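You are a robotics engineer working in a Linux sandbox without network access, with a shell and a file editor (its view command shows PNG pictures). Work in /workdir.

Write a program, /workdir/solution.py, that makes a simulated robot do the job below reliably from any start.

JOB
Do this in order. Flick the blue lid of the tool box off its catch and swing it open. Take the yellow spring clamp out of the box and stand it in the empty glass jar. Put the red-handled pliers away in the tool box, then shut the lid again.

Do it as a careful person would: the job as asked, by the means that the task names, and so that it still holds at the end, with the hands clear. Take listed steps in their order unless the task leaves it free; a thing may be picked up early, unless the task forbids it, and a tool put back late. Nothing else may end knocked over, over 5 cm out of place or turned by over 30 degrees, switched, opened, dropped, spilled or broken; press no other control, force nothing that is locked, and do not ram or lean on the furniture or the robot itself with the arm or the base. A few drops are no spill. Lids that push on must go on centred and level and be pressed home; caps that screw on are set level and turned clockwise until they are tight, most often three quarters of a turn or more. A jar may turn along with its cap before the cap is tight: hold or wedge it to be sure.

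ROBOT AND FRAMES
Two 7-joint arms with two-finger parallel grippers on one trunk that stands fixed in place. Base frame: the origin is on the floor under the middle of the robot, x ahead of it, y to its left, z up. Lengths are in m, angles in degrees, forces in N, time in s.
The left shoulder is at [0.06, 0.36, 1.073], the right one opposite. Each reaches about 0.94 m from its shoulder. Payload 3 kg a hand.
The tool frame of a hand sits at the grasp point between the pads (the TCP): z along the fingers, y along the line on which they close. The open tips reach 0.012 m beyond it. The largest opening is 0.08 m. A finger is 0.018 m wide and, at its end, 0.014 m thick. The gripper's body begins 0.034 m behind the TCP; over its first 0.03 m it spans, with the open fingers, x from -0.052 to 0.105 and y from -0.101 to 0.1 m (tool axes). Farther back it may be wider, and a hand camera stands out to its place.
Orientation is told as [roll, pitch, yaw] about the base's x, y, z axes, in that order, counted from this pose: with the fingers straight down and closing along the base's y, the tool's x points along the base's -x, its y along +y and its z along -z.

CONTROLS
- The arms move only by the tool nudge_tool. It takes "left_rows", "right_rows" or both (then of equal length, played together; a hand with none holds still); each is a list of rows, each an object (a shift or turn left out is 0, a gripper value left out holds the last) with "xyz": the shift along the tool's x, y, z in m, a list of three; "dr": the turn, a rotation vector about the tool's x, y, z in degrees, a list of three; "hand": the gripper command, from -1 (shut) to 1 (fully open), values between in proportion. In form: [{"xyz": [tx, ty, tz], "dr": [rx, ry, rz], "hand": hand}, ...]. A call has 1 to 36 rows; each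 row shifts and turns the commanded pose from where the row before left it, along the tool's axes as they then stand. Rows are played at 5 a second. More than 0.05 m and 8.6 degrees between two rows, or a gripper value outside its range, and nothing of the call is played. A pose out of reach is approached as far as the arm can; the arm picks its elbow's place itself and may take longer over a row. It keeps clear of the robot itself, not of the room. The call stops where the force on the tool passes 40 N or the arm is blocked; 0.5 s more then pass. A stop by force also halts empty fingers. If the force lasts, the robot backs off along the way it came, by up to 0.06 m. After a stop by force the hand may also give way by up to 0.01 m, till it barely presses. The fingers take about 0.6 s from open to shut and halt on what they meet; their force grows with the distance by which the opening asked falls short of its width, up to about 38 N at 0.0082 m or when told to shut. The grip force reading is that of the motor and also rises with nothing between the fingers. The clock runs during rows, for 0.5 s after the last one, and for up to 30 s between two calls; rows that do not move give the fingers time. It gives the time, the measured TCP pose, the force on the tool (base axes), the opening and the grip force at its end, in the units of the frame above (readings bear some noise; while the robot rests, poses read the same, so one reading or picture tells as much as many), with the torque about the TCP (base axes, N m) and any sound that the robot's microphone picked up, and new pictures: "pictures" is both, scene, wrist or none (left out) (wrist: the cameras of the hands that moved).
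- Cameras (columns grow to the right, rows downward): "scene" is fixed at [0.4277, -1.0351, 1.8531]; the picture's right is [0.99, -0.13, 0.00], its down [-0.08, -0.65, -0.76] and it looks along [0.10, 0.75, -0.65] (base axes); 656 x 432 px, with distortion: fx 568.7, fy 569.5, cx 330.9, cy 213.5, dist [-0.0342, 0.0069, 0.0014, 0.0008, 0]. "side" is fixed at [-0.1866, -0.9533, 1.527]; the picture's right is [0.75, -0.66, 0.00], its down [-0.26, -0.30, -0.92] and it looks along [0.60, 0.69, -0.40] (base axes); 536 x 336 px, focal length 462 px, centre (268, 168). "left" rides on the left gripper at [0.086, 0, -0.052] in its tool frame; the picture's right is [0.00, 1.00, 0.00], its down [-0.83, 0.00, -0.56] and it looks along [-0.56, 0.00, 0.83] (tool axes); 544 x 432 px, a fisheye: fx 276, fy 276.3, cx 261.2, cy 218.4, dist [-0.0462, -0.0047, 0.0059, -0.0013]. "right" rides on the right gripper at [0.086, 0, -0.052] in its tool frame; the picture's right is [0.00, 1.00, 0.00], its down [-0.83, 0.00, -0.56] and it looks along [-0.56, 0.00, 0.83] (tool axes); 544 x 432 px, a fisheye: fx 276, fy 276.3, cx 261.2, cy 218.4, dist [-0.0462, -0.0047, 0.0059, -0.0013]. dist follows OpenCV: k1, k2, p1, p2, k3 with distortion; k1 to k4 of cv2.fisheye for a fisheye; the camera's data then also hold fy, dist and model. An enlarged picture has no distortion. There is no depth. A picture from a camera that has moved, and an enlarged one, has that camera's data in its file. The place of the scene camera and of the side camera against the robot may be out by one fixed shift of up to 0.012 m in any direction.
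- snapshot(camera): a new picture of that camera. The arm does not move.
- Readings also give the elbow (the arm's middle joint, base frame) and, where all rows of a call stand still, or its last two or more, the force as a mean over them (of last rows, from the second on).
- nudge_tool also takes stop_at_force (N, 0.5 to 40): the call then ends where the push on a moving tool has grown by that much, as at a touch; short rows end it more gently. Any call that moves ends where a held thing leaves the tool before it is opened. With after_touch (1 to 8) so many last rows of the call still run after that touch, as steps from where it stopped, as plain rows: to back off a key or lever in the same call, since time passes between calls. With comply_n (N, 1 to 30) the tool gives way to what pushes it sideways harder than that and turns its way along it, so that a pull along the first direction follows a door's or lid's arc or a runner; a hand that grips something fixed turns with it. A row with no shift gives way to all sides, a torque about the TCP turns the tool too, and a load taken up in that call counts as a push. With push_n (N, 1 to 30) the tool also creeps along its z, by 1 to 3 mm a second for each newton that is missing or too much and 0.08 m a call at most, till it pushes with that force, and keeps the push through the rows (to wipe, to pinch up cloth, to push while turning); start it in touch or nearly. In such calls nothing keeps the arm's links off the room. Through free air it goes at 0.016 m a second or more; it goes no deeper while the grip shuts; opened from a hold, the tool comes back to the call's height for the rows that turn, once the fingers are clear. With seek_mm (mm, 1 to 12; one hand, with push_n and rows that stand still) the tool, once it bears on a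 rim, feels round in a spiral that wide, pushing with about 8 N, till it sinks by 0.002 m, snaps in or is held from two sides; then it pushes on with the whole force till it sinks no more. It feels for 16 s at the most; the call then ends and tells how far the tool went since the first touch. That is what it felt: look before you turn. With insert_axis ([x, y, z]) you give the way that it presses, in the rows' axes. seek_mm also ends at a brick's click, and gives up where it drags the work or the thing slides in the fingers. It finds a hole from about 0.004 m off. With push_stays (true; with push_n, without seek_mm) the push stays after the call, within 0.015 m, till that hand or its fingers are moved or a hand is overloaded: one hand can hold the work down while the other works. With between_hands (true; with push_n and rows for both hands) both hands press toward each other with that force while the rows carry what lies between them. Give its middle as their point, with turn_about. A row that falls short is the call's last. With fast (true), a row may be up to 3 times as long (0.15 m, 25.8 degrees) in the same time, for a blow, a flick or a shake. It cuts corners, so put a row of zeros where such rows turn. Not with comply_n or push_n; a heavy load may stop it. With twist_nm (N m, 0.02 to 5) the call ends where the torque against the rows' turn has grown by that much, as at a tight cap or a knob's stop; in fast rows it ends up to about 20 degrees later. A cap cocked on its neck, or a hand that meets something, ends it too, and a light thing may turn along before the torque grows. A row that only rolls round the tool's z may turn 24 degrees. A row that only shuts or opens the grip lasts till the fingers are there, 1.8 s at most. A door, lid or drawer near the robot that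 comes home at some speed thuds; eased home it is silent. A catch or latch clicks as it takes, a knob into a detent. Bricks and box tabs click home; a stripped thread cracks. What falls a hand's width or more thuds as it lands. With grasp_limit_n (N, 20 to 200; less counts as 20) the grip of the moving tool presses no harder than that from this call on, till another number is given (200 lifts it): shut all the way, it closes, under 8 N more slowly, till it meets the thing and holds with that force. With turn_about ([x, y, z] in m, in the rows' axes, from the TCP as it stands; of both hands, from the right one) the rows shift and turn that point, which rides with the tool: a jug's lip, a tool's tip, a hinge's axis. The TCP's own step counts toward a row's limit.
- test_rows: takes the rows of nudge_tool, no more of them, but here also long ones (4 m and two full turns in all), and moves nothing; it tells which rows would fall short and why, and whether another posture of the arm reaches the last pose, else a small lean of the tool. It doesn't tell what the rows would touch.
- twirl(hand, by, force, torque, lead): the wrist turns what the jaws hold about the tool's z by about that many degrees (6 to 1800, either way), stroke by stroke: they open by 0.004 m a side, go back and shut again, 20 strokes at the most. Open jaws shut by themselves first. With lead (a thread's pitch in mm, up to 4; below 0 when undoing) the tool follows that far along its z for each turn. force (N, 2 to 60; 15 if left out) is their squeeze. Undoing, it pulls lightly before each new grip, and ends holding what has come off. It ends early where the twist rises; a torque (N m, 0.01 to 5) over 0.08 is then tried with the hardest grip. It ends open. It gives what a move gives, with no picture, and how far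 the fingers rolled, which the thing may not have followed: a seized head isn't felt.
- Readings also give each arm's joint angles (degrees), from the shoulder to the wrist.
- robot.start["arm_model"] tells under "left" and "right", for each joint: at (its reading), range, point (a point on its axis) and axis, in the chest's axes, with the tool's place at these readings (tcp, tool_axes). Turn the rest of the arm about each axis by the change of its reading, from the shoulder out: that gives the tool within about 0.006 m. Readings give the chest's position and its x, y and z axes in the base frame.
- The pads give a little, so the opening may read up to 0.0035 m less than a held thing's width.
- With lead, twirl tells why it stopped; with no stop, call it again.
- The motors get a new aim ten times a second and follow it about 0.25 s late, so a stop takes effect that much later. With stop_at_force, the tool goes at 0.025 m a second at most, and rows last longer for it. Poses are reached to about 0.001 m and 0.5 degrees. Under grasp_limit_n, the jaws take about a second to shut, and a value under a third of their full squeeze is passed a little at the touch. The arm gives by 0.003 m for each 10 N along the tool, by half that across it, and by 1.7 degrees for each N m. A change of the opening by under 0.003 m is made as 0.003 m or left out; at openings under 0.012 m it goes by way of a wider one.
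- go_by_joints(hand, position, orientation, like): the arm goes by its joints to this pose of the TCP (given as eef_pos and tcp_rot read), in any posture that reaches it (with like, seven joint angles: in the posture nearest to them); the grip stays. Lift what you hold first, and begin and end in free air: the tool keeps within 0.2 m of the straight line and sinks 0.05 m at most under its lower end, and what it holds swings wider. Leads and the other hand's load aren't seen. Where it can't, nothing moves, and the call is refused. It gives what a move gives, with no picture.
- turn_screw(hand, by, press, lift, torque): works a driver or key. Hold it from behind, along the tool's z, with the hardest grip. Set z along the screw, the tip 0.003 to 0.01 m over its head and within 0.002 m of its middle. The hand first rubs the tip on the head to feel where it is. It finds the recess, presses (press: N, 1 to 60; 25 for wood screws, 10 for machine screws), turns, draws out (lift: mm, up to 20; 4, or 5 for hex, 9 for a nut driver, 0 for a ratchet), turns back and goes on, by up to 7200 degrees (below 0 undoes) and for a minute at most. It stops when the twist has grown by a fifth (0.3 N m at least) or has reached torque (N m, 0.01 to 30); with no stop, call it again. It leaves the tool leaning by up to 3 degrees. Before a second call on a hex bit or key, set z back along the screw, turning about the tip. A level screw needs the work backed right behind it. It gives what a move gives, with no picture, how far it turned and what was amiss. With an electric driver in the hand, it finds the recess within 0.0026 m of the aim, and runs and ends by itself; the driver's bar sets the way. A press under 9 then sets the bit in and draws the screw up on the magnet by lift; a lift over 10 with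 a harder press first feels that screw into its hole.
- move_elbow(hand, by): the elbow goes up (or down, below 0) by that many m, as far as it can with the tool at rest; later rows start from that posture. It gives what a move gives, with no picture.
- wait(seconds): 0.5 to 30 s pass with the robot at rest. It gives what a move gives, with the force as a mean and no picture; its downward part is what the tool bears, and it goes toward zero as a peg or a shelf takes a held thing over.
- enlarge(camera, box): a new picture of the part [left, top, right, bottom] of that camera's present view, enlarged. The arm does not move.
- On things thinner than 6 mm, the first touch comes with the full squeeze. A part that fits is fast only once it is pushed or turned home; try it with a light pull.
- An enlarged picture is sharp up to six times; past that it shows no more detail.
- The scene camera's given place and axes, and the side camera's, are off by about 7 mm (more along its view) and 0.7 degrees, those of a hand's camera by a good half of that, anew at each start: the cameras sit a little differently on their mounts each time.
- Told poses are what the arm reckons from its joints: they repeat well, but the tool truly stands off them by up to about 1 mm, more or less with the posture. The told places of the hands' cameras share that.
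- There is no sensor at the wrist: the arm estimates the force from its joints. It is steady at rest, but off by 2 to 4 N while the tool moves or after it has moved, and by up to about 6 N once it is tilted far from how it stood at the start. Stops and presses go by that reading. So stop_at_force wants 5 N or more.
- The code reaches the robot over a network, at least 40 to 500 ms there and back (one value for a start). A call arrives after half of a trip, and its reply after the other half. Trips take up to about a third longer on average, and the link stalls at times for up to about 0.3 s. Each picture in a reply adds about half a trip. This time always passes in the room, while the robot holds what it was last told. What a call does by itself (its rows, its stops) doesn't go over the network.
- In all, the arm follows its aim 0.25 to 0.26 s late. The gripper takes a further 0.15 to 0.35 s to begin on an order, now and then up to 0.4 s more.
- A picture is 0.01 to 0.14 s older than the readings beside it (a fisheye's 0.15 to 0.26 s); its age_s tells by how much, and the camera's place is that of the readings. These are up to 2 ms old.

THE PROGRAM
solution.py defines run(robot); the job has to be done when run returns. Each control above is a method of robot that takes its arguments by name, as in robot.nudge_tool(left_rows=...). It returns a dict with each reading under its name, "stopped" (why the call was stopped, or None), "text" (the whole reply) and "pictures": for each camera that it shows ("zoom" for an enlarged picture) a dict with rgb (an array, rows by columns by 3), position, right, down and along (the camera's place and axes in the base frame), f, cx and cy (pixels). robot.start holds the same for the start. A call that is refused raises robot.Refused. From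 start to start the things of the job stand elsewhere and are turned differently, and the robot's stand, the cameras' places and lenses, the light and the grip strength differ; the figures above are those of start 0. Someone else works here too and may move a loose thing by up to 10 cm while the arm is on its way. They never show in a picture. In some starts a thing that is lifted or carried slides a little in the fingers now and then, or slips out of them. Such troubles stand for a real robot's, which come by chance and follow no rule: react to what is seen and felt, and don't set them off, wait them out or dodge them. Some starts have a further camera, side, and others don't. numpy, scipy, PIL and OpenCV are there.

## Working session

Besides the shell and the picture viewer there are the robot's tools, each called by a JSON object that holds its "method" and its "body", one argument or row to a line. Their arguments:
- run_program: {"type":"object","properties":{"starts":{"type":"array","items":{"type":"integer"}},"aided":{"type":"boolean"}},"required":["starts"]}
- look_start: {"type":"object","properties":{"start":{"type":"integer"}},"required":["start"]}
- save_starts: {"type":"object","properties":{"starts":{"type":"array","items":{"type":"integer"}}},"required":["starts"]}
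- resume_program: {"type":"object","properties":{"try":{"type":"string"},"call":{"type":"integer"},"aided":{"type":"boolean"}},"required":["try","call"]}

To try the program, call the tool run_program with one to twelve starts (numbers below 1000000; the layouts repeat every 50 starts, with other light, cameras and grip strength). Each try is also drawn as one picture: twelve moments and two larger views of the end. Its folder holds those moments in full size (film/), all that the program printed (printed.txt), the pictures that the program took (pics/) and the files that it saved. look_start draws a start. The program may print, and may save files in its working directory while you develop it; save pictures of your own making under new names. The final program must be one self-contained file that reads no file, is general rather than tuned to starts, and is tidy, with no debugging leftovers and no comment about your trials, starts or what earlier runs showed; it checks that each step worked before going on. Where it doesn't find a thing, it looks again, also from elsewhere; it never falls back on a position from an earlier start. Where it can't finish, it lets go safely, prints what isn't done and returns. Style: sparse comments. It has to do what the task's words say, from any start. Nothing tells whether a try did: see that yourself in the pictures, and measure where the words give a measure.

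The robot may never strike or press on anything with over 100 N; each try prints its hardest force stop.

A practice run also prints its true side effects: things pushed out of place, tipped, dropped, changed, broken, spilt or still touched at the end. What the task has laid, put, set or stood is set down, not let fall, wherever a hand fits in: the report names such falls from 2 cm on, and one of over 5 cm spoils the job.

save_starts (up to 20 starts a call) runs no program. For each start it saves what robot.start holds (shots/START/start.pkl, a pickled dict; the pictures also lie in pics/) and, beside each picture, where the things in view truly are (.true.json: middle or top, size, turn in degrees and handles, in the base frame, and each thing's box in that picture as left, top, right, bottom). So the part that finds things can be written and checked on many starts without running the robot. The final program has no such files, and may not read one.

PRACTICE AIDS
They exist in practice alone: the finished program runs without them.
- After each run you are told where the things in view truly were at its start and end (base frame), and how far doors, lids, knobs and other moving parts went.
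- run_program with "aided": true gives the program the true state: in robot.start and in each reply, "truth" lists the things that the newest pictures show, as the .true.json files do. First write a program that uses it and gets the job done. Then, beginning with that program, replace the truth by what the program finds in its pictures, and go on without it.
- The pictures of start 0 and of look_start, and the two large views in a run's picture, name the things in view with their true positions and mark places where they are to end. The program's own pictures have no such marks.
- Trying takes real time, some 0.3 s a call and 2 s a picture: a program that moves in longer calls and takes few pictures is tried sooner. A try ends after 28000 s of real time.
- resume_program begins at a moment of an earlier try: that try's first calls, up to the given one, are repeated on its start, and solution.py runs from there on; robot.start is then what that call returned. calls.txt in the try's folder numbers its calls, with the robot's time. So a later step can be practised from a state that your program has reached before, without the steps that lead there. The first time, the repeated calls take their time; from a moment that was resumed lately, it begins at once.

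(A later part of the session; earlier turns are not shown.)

{"method": "run_program", "body": {
  "starts": [18,20,21,23,24,25,26,27,28,29],
  "aided": true
}}

```text
start 18: the program ran to its end; ended at 212 s after 123 calls; force stops 0; side effects: none; picture: runs/036_start18/film.png
truly, at the start (base frame, m): tool box lid middle [0.629, 0.0, 0.987], turned to -0.0 degrees (shut 0.0, open 105.0); preserving jar middle [0.614, -0.291, 0.876], turned 82.0 degrees; pliers middle [0.584, 0.522, 0.828], turned -146.0 degrees; cheese safe right door middle [0.389, 0.57, 1.3], turned to 0.0 degrees (shut 0.0, open 95.0)
truly, at the end (base frame, m): tool box lid middle [0.63, 0.0, 0.987], turned to -0.0 degrees (shut 0.0, open 105.0); spring clamp middle [0.627, -0.307, 0.904], turned -36.0 degrees; preserving jar middle [0.614, -0.291, 0.876], turned 82.0 degrees; pliers middle [0.638, 0.01, 0.832], turned -129.0 degrees; tool box top [0.631, 0.0, 0.824], turned -90.0 degrees; cheese safe right door middle [0.389, 0.57, 1.3], turned to 0.0 degrees (shut 0.0, open 95.0); 500 g brass weight middle [0.73, 0.452, 0.847], turned -90.0 degrees; 200 g brass weight middle [0.73, 0.514, 0.84], turned -90.0 degrees
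truly, parts that move: tool box lid turns from 0 (shut) to 105 (open) degrees: -0 at the start, -0 to 104.7 on the way, -0 at the end; cheese safe right door turns from 0 (shut) to 95 (open) degrees: 0 at the start, 0 to 0 on the way, 0 at the end; left hot plate heat dial turns from 210 (shut) to 0 (open) degrees: 210 at the start, 210 to 210 on the way, 210 at the end; raisins tin lid turns from 0 (shut) to 105 (open) degrees: -0 at the start, -0 to -0 on the way, -0 at the end; vanilla tin lid turns from 0 (shut) to 105 (open) degrees: -0 at the start, -0 to -0 on the way, -0 at the end; poppy tin lid turns from 0 (shut) to 105 (open) degrees: -0 at the start, -0 to -0 on the way, -0 at the end; slow cooker heat dial turns from 210 (shut) to 0 (open) degrees: 210 at the start, 210 to 210 on the way, 210 at the end; right hot plate heat dial turns from 210 (shut) to 0 (open) degrees: 210 at the start, 210 to 210 on the way, 210 at the end
[80] Trying to put the pliers in the box: the fingers missed the pliers.
[123] Done.

start 20: the program ran to its end; ended at 209 s after 115 calls; force stops 0; side effects: none; picture: runs/036_start20/film.png
truly, at the start (base frame, m): tool box lid middle [0.679, 0.0, 0.987], turned to -0.0 degrees (shut 0.0, open 105.0); preserving jar middle [0.615, -0.432, 0.876], turned -164.0 degrees; pliers middle [0.65, 0.416, 0.828], turned 66.0 degrees; cheese safe right door middle [0.439, 0.57, 1.3], turned to 0.0 degrees (shut 0.0, open 95.0)
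truly, at the end (base frame, m): tool box lid middle [0.678, -0.001, 0.987], turned to -0.0 degrees (shut 0.0, open 105.0); spring clamp middle [0.623, -0.449, 0.904], turned -70.0 degrees; preserving jar middle [0.615, -0.43, 0.876], turned -161.0 degrees; pliers middle [0.653, 0.003, 0.832], turned -138.0 degrees; tool box top [0.679, -0.001, 0.824], turned -90.0 degrees; cheese safe right door middle [0.439, 0.57, 1.3], turned to 0.0 degrees (shut 0.0, open 95.0); cheese safe left door middle [0.141, 0.57, 1.3], turned to 0.0 degrees (shut 0.0, open 95.0); wheel of hard cheese middle [0.26, 0.69, 1.096], turned -180.0 degrees
truly, parts that move: tool box lid turns from 0 (shut) to 105 (open) degrees: -0 at the start, -0 to 104.2 on the way, -0 at the end; cheese safe right door turns from 0 (shut) to 95 (open) degrees: 0 at the start, 0 to 0 on the way, 0 at the end; left hot plate heat dial turns from 210 (shut) to 0 (open) degrees: 210 at the start, 210 to 210 on the way, 210 at the end; jam table spoon drawer slides from 0 (shut) to 352 (open) mm: 0 at the start, 0 to 0 on the way, 0 at the end; jam table lid drawer slides from 0 (shut) to 352 (open) mm: 0 at the start, 0 to 0 on the way, 0 at the end; raisins tin lid turns from 0 (shut) to 105 (open) degrees: -0 at the start, -0 to -0 on the way, -0 at the end; vanilla tin lid turns from 0 (shut) to 105 (open) degrees: -0 at the start, -0 to -0 on the way, -0 at the end; poppy tin lid turns from 0 (shut) to 105 (open) degrees: -0 at the start, -0 to -0 on the way, -0 at the end
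[78] Trying to put the pliers in the box: the fingers missed the pliers.
[115] Done.

start 21: the program ran to its end; ended at 204 s after 98 calls; force stops 0; side effects: none; picture: runs/036_start21/film.png
truly, at the start (base frame, m): tool box lid middle [0.679, 0.0, 0.987], turned to -0.0 degrees (shut 0.0, open 105.0); preserving jar middle [0.605, -0.367, 0.876], turned -67.0 degrees; pliers middle [0.61, 0.373, 0.828], turned 84.0 degrees; cheese safe right door middle [0.439, 0.57, 1.3], turned to 0.0 degrees (shut 0.0, open 95.0)
truly, at the end (base frame, m): tool box lid middle [0.68, 0.002, 0.987], turned to -0.0 degrees (shut 0.0, open 105.0); spring clamp middle [0.613, -0.386, 0.905], turned -78.0 degrees; preserving jar middle [0.604, -0.367, 0.876], turned -68.0 degrees; pliers middle [0.676, 0.0, 0.832], turned -42.0 degrees; tool box top [0.681, 0.002, 0.824], turned -90.0 degrees; cheese safe right door middle [0.439, 0.57, 1.3], turned to 0.0 degrees (shut 0.0, open 95.0); cheese safe left door middle [0.141, 0.57, 1.3], turned to 0.0 degrees (shut 0.0, open 95.0)
truly, parts that move: tool box lid turns from 0 (shut) to 105 (open) degrees: -0 at the start, -0 to 105 on the way, -0 at the end; cheese safe right door turns from 0 (shut) to 95 (open) degrees: 0 at the start, 0 to 0 on the way, 0 at the end; jam table spoon drawer slides from 0 (shut) to 352 (open) mm: 0 at the start, 0 to 0 on the way, 0 at the end; left hot plate heat dial turns from 210 (shut) to 0 (open) degrees: 210 at the start, 210 to 210 on the way, 210 at the end; jam table lid drawer slides from 0 (shut) to 352 (open) mm: 0 at the start, 0 to 0 on the way, 0 at the end; raisins tin lid turns from 0 (shut) to 105 (open) degrees: -0 at the start, -0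 to -0 on the way, -0 at the end; vanilla tin lid turns from 0 (shut) to 105 (open) degrees: -0 at the start, -0 to -0 on the way, -0 at the end; poppy tin lid turns from 0 (shut) to 105 (open) degrees: -0 at the start, -0 to -0 on the way, -0 at the end
[98] Done.

start 23: the program ran to its end; ended at 238 s after 95 calls; force stops 0; side effects: none; picture: runs/036_start23/film.png
truly, at the start (base frame, m): tool box lid middle [0.679, 0.05, 0.987], turned to -0.0 degrees (shut 0.0, open 105.0); preserving jar middle [0.62, -0.423, 0.876], turned -91.0 degrees; pliers middle [0.57, 0.5, 0.828], turned -105.0 degrees; cheese safe right door middle [0.439, 0.62, 1.3], turned to 0.0 degrees (shut 0.0, open 95.0)
truly, at the end (base frame, m): tool box lid middle [0.679, 0.053, 0.987], turned to -0.0 degrees (shut 0.0, open 105.0); spring clamp middle [0.631, -0.442, 0.905], turned -67.0 degrees; preserving jar middle [0.62, -0.423, 0.876], turned -91.0 degrees; pliers middle [0.692, 0.053, 0.832], turned 130.0 degrees; tool box top [0.68, 0.053, 0.824], turned -90.0 degrees; cheese safe right door middle [0.439, 0.62, 1.3], turned to 0.0 degrees (shut 0.0, open 95.0); cheese safe left door middle [0.141, 0.62, 1.3], turned to 0.0 degrees (shut 0.0, open 95.0)
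truly, parts that move: tool box lid turns from 0 (shut) to 105 (open) degrees: -0 at the start, -0 to 105 on the way, -0 at the end; cheese safe right door turns from 0 (shut) to 95 (open) degrees: 0 at the start, 0 to 0 on the way, 0 at the end; cheese safe left door turns from 0 (shut) to 95 (open) degrees: 0 at the start, 0 to 0 on the way, 0 at the end; left hot plate heat dial turns from 210 (shut) to 0 (open) degrees: 210 at the start, 210 to 210 on the way, 210 at the end; raisins tin lid turns from 0 (shut) to 105 (open) degrees: -0 at the start, -0 to -0 on the way, -0 at the end; vanilla tin lid turns from 0 (shut) to 105 (open) degrees: -0 at the start, -0 to -0 on the way, -0 at the end; poppy tin lid turns from 0 (shut) to 105 (open) degrees: -0 at the start, -0 to -0 on the way, -0 at the end; right hot plate heat dial turns from 210 (shut) to 0 (open) degrees: 210 at the start, 210 to 210 on the way, 210 at the end
[95] Done.

start 24: the program ran to its end; ended at 188 s after 96 calls; force stops 0; side effects: none; picture: runs/036_start24/film.png
truly, at the start (base frame, m): tool box lid middle [0.579, 0.0, 0.987], turned to -0.0 degrees (shut 0.0, open 105.0); preserving jar middle [0.468, -0.394, 0.876], turned 132.0 degrees; pliers middle [0.54, 0.487, 0.828], turned 66.0 degrees; cheese safe right door middle [0.339, 0.57, 1.3], turned to 0.0 degrees (shut 0.0, open 95.0)
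truly, at the end (base frame, m): tool box lid middle [0.58, 0.0, 0.987], turned to -0.0 degrees (shut 0.0, open 105.0); spring clamp middle [0.487, -0.408, 0.904], turned -31.0 degrees; preserving jar middle [0.47, -0.396, 0.876], turned 133.0 degrees; pliers middle [0.602, -0.002, 0.832], turned 42.0 degrees; tool box top [0.581, 0.0, 0.824], turned -90.0 degrees; cheese safe right door middle [0.339, 0.57, 1.3], turned to 0.0 degrees (shut 0.0, open 95.0); 500 g brass weight middle [0.68, 0.452, 0.847], turned -90.0 degrees; 200 g brass weight middle [0.68, 0.514, 0.84], turned -90.0 degrees; balance weights pan middle [0.85, 0.452, 0.931], turned to -0.0 degrees (shut -9.0, open 9.0); 100 g brass weight middle [0.68, 0.576, 0.836], turned -90.0 degrees
truly, parts that move: tool box lid turns from 0 (shut) to 105 (open) degrees: -0 at the start, -0 to 104.3 on the way, -0 at the end; cheese safe right door turns from 0 (shut) to 95 (open) degrees: 0 at the start, 0 to 0 on the way, 0 at the end; left hot plate heat dial turns from 210 (shut) to 0 (open) degrees: 210 at the start, 210 to 210 on the way, 210 at the end; raisins tin lid turns from 0 (shut) to 105 (open) degrees: -0 at the start, -0 to -0 on the way, -0 at the end; vanilla tin lid turns from 0 (shut) to 105 (open) degrees: -0 at the start, -0 to -0 on the way, -0 at the end; poppy tin lid turns from 0 (shut) to 105 (open) degrees: -0 at the start, -0 to -0 on the way, -0 at the end; slow cooker heat dial turns from 210 (shut) to 0 (open) degrees: 210 at the start, 210 to 210 on the way, 210 at the end; jam table band drawer slides from 0 (shut) to 352 (open) mm: 0 at the start, 0 to 0 on the way, 0 at the end
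[96] Done.

start 25: the program ran to its end; ended at 230 s after 126 calls; force stops 0; side effects: none; picture: runs/036_start25/film.png
truly, at the start (base frame, m): tool box lid middle [0.679, 0.0, 0.987], turned to -0.0 degrees (shut 0.0, open 105.0); preserving jar middle [0.55, -0.485, 0.876], turned 1.0 degrees; pliers middle [0.614, 0.522, 0.828], turned 96.0 degrees; cheese safe right door middle [0.439, 0.57, 1.3], turned to 0.0 degrees (shut 0.0, open 95.0)
truly, at the end (base frame, m): tool box lid middle [0.68, 0.0, 0.987], turned to -0.0 degrees (shut 0.0, open 105.0); spring clamp middle [0.562, -0.505, 0.904], turned -55.0 degrees; preserving jar middle [0.55, -0.487, 0.876], turned -1.0 degrees; pliers middle [0.692, -0.007, 0.832], turned 42.0 degrees; tool box top [0.681, 0.0, 0.824], turned -90.0 degrees; cheese safe right door middle [0.439, 0.57, 1.3], turned to 0.0 degrees (shut 0.0, open 95.0); cheese safe left door middle [0.141, 0.57, 1.3], turned to 0.0 degrees (shut 0.0, open 95.0)
truly, parts that move: tool box lid turns from 0 (shut) to 105 (open) degrees: -0 at the start, -0 to 104 on the way, -0 at the end; cheese safe right door turns from 0 (shut) to 95 (open) degrees: 0 at the start, 0 to 0 on the way, 0 at the end; jam table spoon drawer slides from 0 (shut) to 352 (open) mm: 0 at the start, 0 to 0 on the way, 0 at the end; left hot plate heat dial turns from 210 (shut) to 0 (open) degrees: 210 at the start, 210 to 210 on the way, 210 at the end; jam table lid drawer slides from 0 (shut) to 352 (open) mm: 0 at the start, 0 to 0 on the way, 0 at the end; raisins tin lid turns from 0 (shut) to 105 (open) degrees: -0 at the start, -0 to -0 on the way, -0 at the end; vanilla tin lid turns from 0 (shut) to 105 (open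) degrees: -0 at the start, -0 to -0 on the way, -0 at the end; poppy tin lid turns from 0 (shut) to 105 (open) degrees: -0 at the start, -0 to -0 on the way, -0 at the end
[73] Trying to put the pliers in the box: the pliers slipped out of the fingers.
[85] Trying to put the pliers in the box: the fingers landed on the pliers.
[126] Done.

start 26: the program ran to its end; ended at 207 s after 102 calls; force stops 0; side effects: none; picture: runs/036_start26/film.png
truly, at the start (base frame, m): tool box lid middle [0.629, 0.05, 0.987], turned to -0.0 degrees (shut 0.0, open 105.0); preserving jar middle [0.531, -0.332, 0.876], turned -17.0 degrees; pliers middle [0.581, 0.59, 0.828], turned 146.0 degrees; cheese safe right door middle [0.389, 0.62, 1.3], turned to 0.0 degrees (shut 0.0, open 95.0)
truly, at the end (base frame, m): tool box lid middle [0.63, 0.051, 0.987], turned to -0.0 degrees (shut 0.0, open 105.0); spring clamp middle [0.548, -0.345, 0.904], turned -29.0 degrees; preserving jar middle [0.531, -0.334, 0.876], turned -17.0 degrees; pliers middle [0.646, 0.049, 0.832], turned 44.0 degrees; cheese safe right door middle [0.389, 0.62, 1.3], turned to 0.0 degrees (shut 0.0, open 95.0); cheese safe left door middle [0.091, 0.62, 1.3], turned to 0.0 degrees (shut 0.0, open 95.0)
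truly, parts that move: tool box lid turns from 0 (shut) to 105 (open) degrees: -0 at the start, -0 to 104.4 on the way, -0 at the end; cheese safe right door turns from 0 (shut) to 95 (open) degrees: 0 at the start, 0 to 0 on the way, 0 at the end; slow cooker heat dial turns from 210 (shut) to 0 (open) degrees: 210 at the start, 210 to 210 on the way, 210 at the end; jam table spoon drawer slides from 0 (shut) to 352 (open) mm: 0 at the start, 0 to 0 on the way, 0 at the end; left hot plate heat dial turns from 210 (shut) to 0 (open) degrees: 210 at the start, 210 to 210 on the way, 210 at the end; jam table lid drawer slides from 0 (shut) to 352 (open) mm: 0 at the start, 0 to 0 on the way, 0 at the end; cinnamon tin lid turns from 0 (shut) to 105 (open) degrees: -0 at the start, -0 to -0 on the way, -0 at the end; right hot plate heat dial turns from 210 (shut) to 0 (open) degrees: 210 at the start, 210 to 210 on the way, 210 at the end
[102] Done.

start 27: the program ran to its end; ended at 214 s after 94 calls; force stops 0; side effects: none; picture: runs/036_start27/film.png
truly, at the start (base frame, m): tool box lid middle [0.679, 0.0, 0.987], turned to -0.0 degrees (shut 0.0, open 105.0); preserving jar middle [0.592, -0.41, 0.876], turned -92.0 degrees; pliers middle [0.55, 0.325, 0.828], turned 93.0 degrees; cheese safe right door middle [0.439, 0.57, 1.3], turned to 0.0 degrees (shut 0.0, open 95.0)
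truly, at the end (base frame, m): tool box lid middle [0.68, -0.001, 0.987], turned to -0.0 degrees (shut 0.0, open 105.0); spring clamp middle [0.602, -0.429, 0.904], turned -55.0 degrees; preserving jar middle [0.592, -0.41, 0.876], turned -92.0 degrees; pliers middle [0.685, -0.009, 0.832], turned 41.0 degrees; tool box top [0.681, -0.001, 0.824], turned -90.0 degrees; cheese safe right door middle [0.439, 0.57, 1.3], turned to 0.0 degrees (shut 0.0, open 95.0); cheese safe left door middle [0.141, 0.57, 1.3], turned to 0.0 degrees (shut 0.0, open 95.0)
truly, parts that move: tool box lid turns from 0 (shut) to 105 (open) degrees: -0 at the start, -0 to 105 on the way, -0 at the end; cheese safe right door turns from 0 (shut) to 95 (open) degrees: 0 at the start, 0 to 0 on the way, 0 at the end; cheese safe left door turns from 0 (shut) to 95 (open) degrees: 0 at the start, 0 to 0 on the way, 0 at the end; left hot plate heat dial turns from 210 (shut) to 0 (open) degrees: 210 at the start, 210 to 210 on the way, 210 at the end; raisins tin lid turns from 0 (shut) to 105 (open) degrees: -0 at the start, -0 to -0 on the way, -0 at the end; vanilla tin lid turns from 0 (shut) to 105 (open) degrees: -0 at the start, -0 to -0 on the way, -0 at the end; poppy tin lid turns from 0 (shut) to 105 (open) degrees: -0 at the start, -0 to -0 on the way, -0 at the end; slow cooker heat dial turns from 210 (shut) to 0 (open) degrees: 210 at the start, 210 to 210 on the way, 210 at the end
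[94] Done.

start 28: the program ran to its end; ended at 188 s after 105 calls; force stops 0; side effects: none; picture: runs/036_start28/film.png
truly, at the start (base frame, m): tool box lid middle [0.729, 0.0, 0.987], turned to -0.0 degrees (shut 0.0, open 105.0); preserving jar middle [0.642, -0.432, 0.876], turned -63.0 degrees; pliers middle [0.643, 0.529, 0.828], turned -61.0 degrees; cheese safe right door middle [0.489, 0.57, 1.3], turned to 0.0 degrees (shut 0.0, open 95.0)
truly, at the end (base frame, m): tool box lid middle [0.729, -0.001, 0.987], turned to -0.0 degrees (shut 0.0, open 105.0); spring clamp middle [0.652, -0.452, 0.904], turned -62.0 degrees; preserving jar middle [0.642, -0.433, 0.876], turned -63.0 degrees; pliers middle [0.736, 0.004, 0.832], turned -138.0 degrees; cheese safe right door middle [0.489, 0.57, 1.3], turned to 0.0 degrees (shut 0.0, open 95.0); cheese safe left door middle [0.191, 0.57, 1.3], turned to 0.0 degrees (shut 0.0, open 95.0)
truly, parts that move: tool box lid turns from 0 (shut) to 105 (open) degrees: -0 at the start, -0 to 105 on the way, -0 at the end; cheese safe right door turns from 0 (shut) to 95 (open) degrees: 0 at the start, 0 to 0 on the way, 0 at the end; cheese safe left door turns from 0 (shut) to 95 (open) degrees: 0 at the start, 0 to 0 on the way, 0 at the end; jam table spoon drawer slides from 0 (shut) to 352 (open) mm: 0 at the start, 0 to 0 on the way, 0 at the end; left hot plate heat dial turns from 210 (shut) to 0 (open) degrees: 210 at the start, 210 to 210 on the way, 210 at the end; jam table lid drawer slides from 0 (shut) to 352 (open) mm: 0 at the start, 0 to 0 on the way, 0 at the end; raisins tin lid turns from 0 (shut) to 105 (open) degrees: -0 at the start, -0 to -0 on the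 way, -0 at the end; vanilla tin lid turns from 0 (shut) to 105 (open) degrees: -0 at the start, -0 to -0 on the way, -0 at the end
[105] Done.

start 29: the program ran to its end; ended at 209 s after 106 calls; force stops 0; side effects: none; picture: runs/036_start29/film.png
truly, at the start (base frame, m): tool box lid middle [0.679, 0.0, 0.987], turned to -0.0 degrees (shut 0.0, open 105.0); preserving jar middle [0.637, -0.363, 0.876], turned 62.0 degrees; pliers middle [0.63, 0.407, 0.828], turned -149.0 degrees; cheese safe right door middle [0.439, 0.57, 1.3], turned to 0.0 degrees (shut 0.0, open 95.0)
truly, at the end (base frame, m): tool box lid middle [0.679, 0.0, 0.987], turned to -0.0 degrees (shut 0.0, open 105.0); spring clamp middle [0.65, -0.383, 0.905], turned -53.0 degrees; preserving jar middle [0.639, -0.365, 0.876], turned 61.0 degrees; pliers middle [0.692, 0.003, 0.832], turned 131.0 degrees; cheese safe right door middle [0.439, 0.57, 1.3], turned to 0.0 degrees (shut 0.0, open 95.0); cheese safe left door middle [0.141, 0.57, 1.3], turned to 0.0 degrees (shut 0.0, open 95.0)
truly, parts that move: tool box lid turns from 0 (shut) to 105 (open) degrees: -0 at the start, -0 to 104.9 on the way, -0 at the end; cheese safe right door turns from 0 (shut) to 95 (open) degrees: 0 at the start, 0 to 0 on the way, 0 at the end; jam table spoon drawer slides from 0 (shut) to 352 (open) mm: 0 at the start, 0 to 0 on the way, 0 at the end; left hot plate heat dial turns from 210 (shut) to 0 (open) degrees: 210 at the start, 210 to 210 on the way, 210 at the end; jam table lid drawer slides from 0 (shut) to 352 (open) mm: 0 at the start, 0 to 0 on the way, 0 at the end; raisins tin lid turns from 0 (shut) to 105 (open) degrees: -0 at the start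, -0 to -0 on the way, -0 at the end; vanilla tin lid turns from 0 (shut) to 105 (open) degrees: -0 at the start, -0 to -0 on the way, -0 at the end; poppy tin lid turns from 0 (shut) to 105 (open) degrees: -0 at the start, -0 to -0 on the way, -0 at the end
[106] Done.
```

```bash
cd /workdir; ls; ls dev src; wc -l src/*.py solution.py; cat dev/build.sh; cat dev/tr.sh
```

```text
dev
pics
runs
shots
solution.py
src
start0
dev:
base0.py
boxcal.py
boxcheck.py
boxdata.py
build.sh
calib.py
cam.py
clampcal.py
clampdata.py
e1.py
e10.py
e11.py
e12.py
e13.py
e14.py
e15.py
e16.py
e2.py
e3.py
e4.py
e5.py
e6.py
e7.py
e8.py
e9.py
env.py
fake.py
fakeall.sh
fuzz.py
held.py
heldcheck.py
hooks.py
jarcheck.py
jardata.py
kin.py
lay.py
logs.py
mont.py
mounts.pkl
pleval.py
plheld.py
refind.py
resume_head.py
sub.py
summ.py
tr.sh
x1.py
x_drag.py
x_slant.py

src:
00_head.py
10_view.py
20_find.py
30_arm.py
40_hand.py
50_plan.py
60_job.py
   103 src/00_head.py
   166 src/10_view.py
   276 src/20_find.py
    89 src/30_arm.py
   133 src/40_hand.py
   171 src/50_plan.py
   603 src/60_job.py
  1619 solution.py
  3160 total
#!/bin/bash
cd /workdir
cat src/[0-8]*.py > solution.py
if [ "$1" != final ]; then cat dev/hooks.py >> solution.py; [ -n "$1" ] && cat "$1" >> solution.py; fi
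python -c "import ast;ast.parse(open('solution.py').read())" && wc -l solution.py
#!/bin/bash
# tr.sh run from to
grep -v '^  File\|^    [a-z_~^]\|^Traceback' /workdir/runs/$1/trace.txt | awk -v a="${2:-0}" -v b="${3:-9999}" '{ if (match($0,/^\[[0-9]+\]/)) n=substr($0,2,RLENGTH-2)+0; if (n>=a && n<=b) print }' | sed -e 's/; the commanded pose is now the measured one//; s/  */ /g; s/ (the readings are from after the stop)//' | cut -c1-${W:-260}
```

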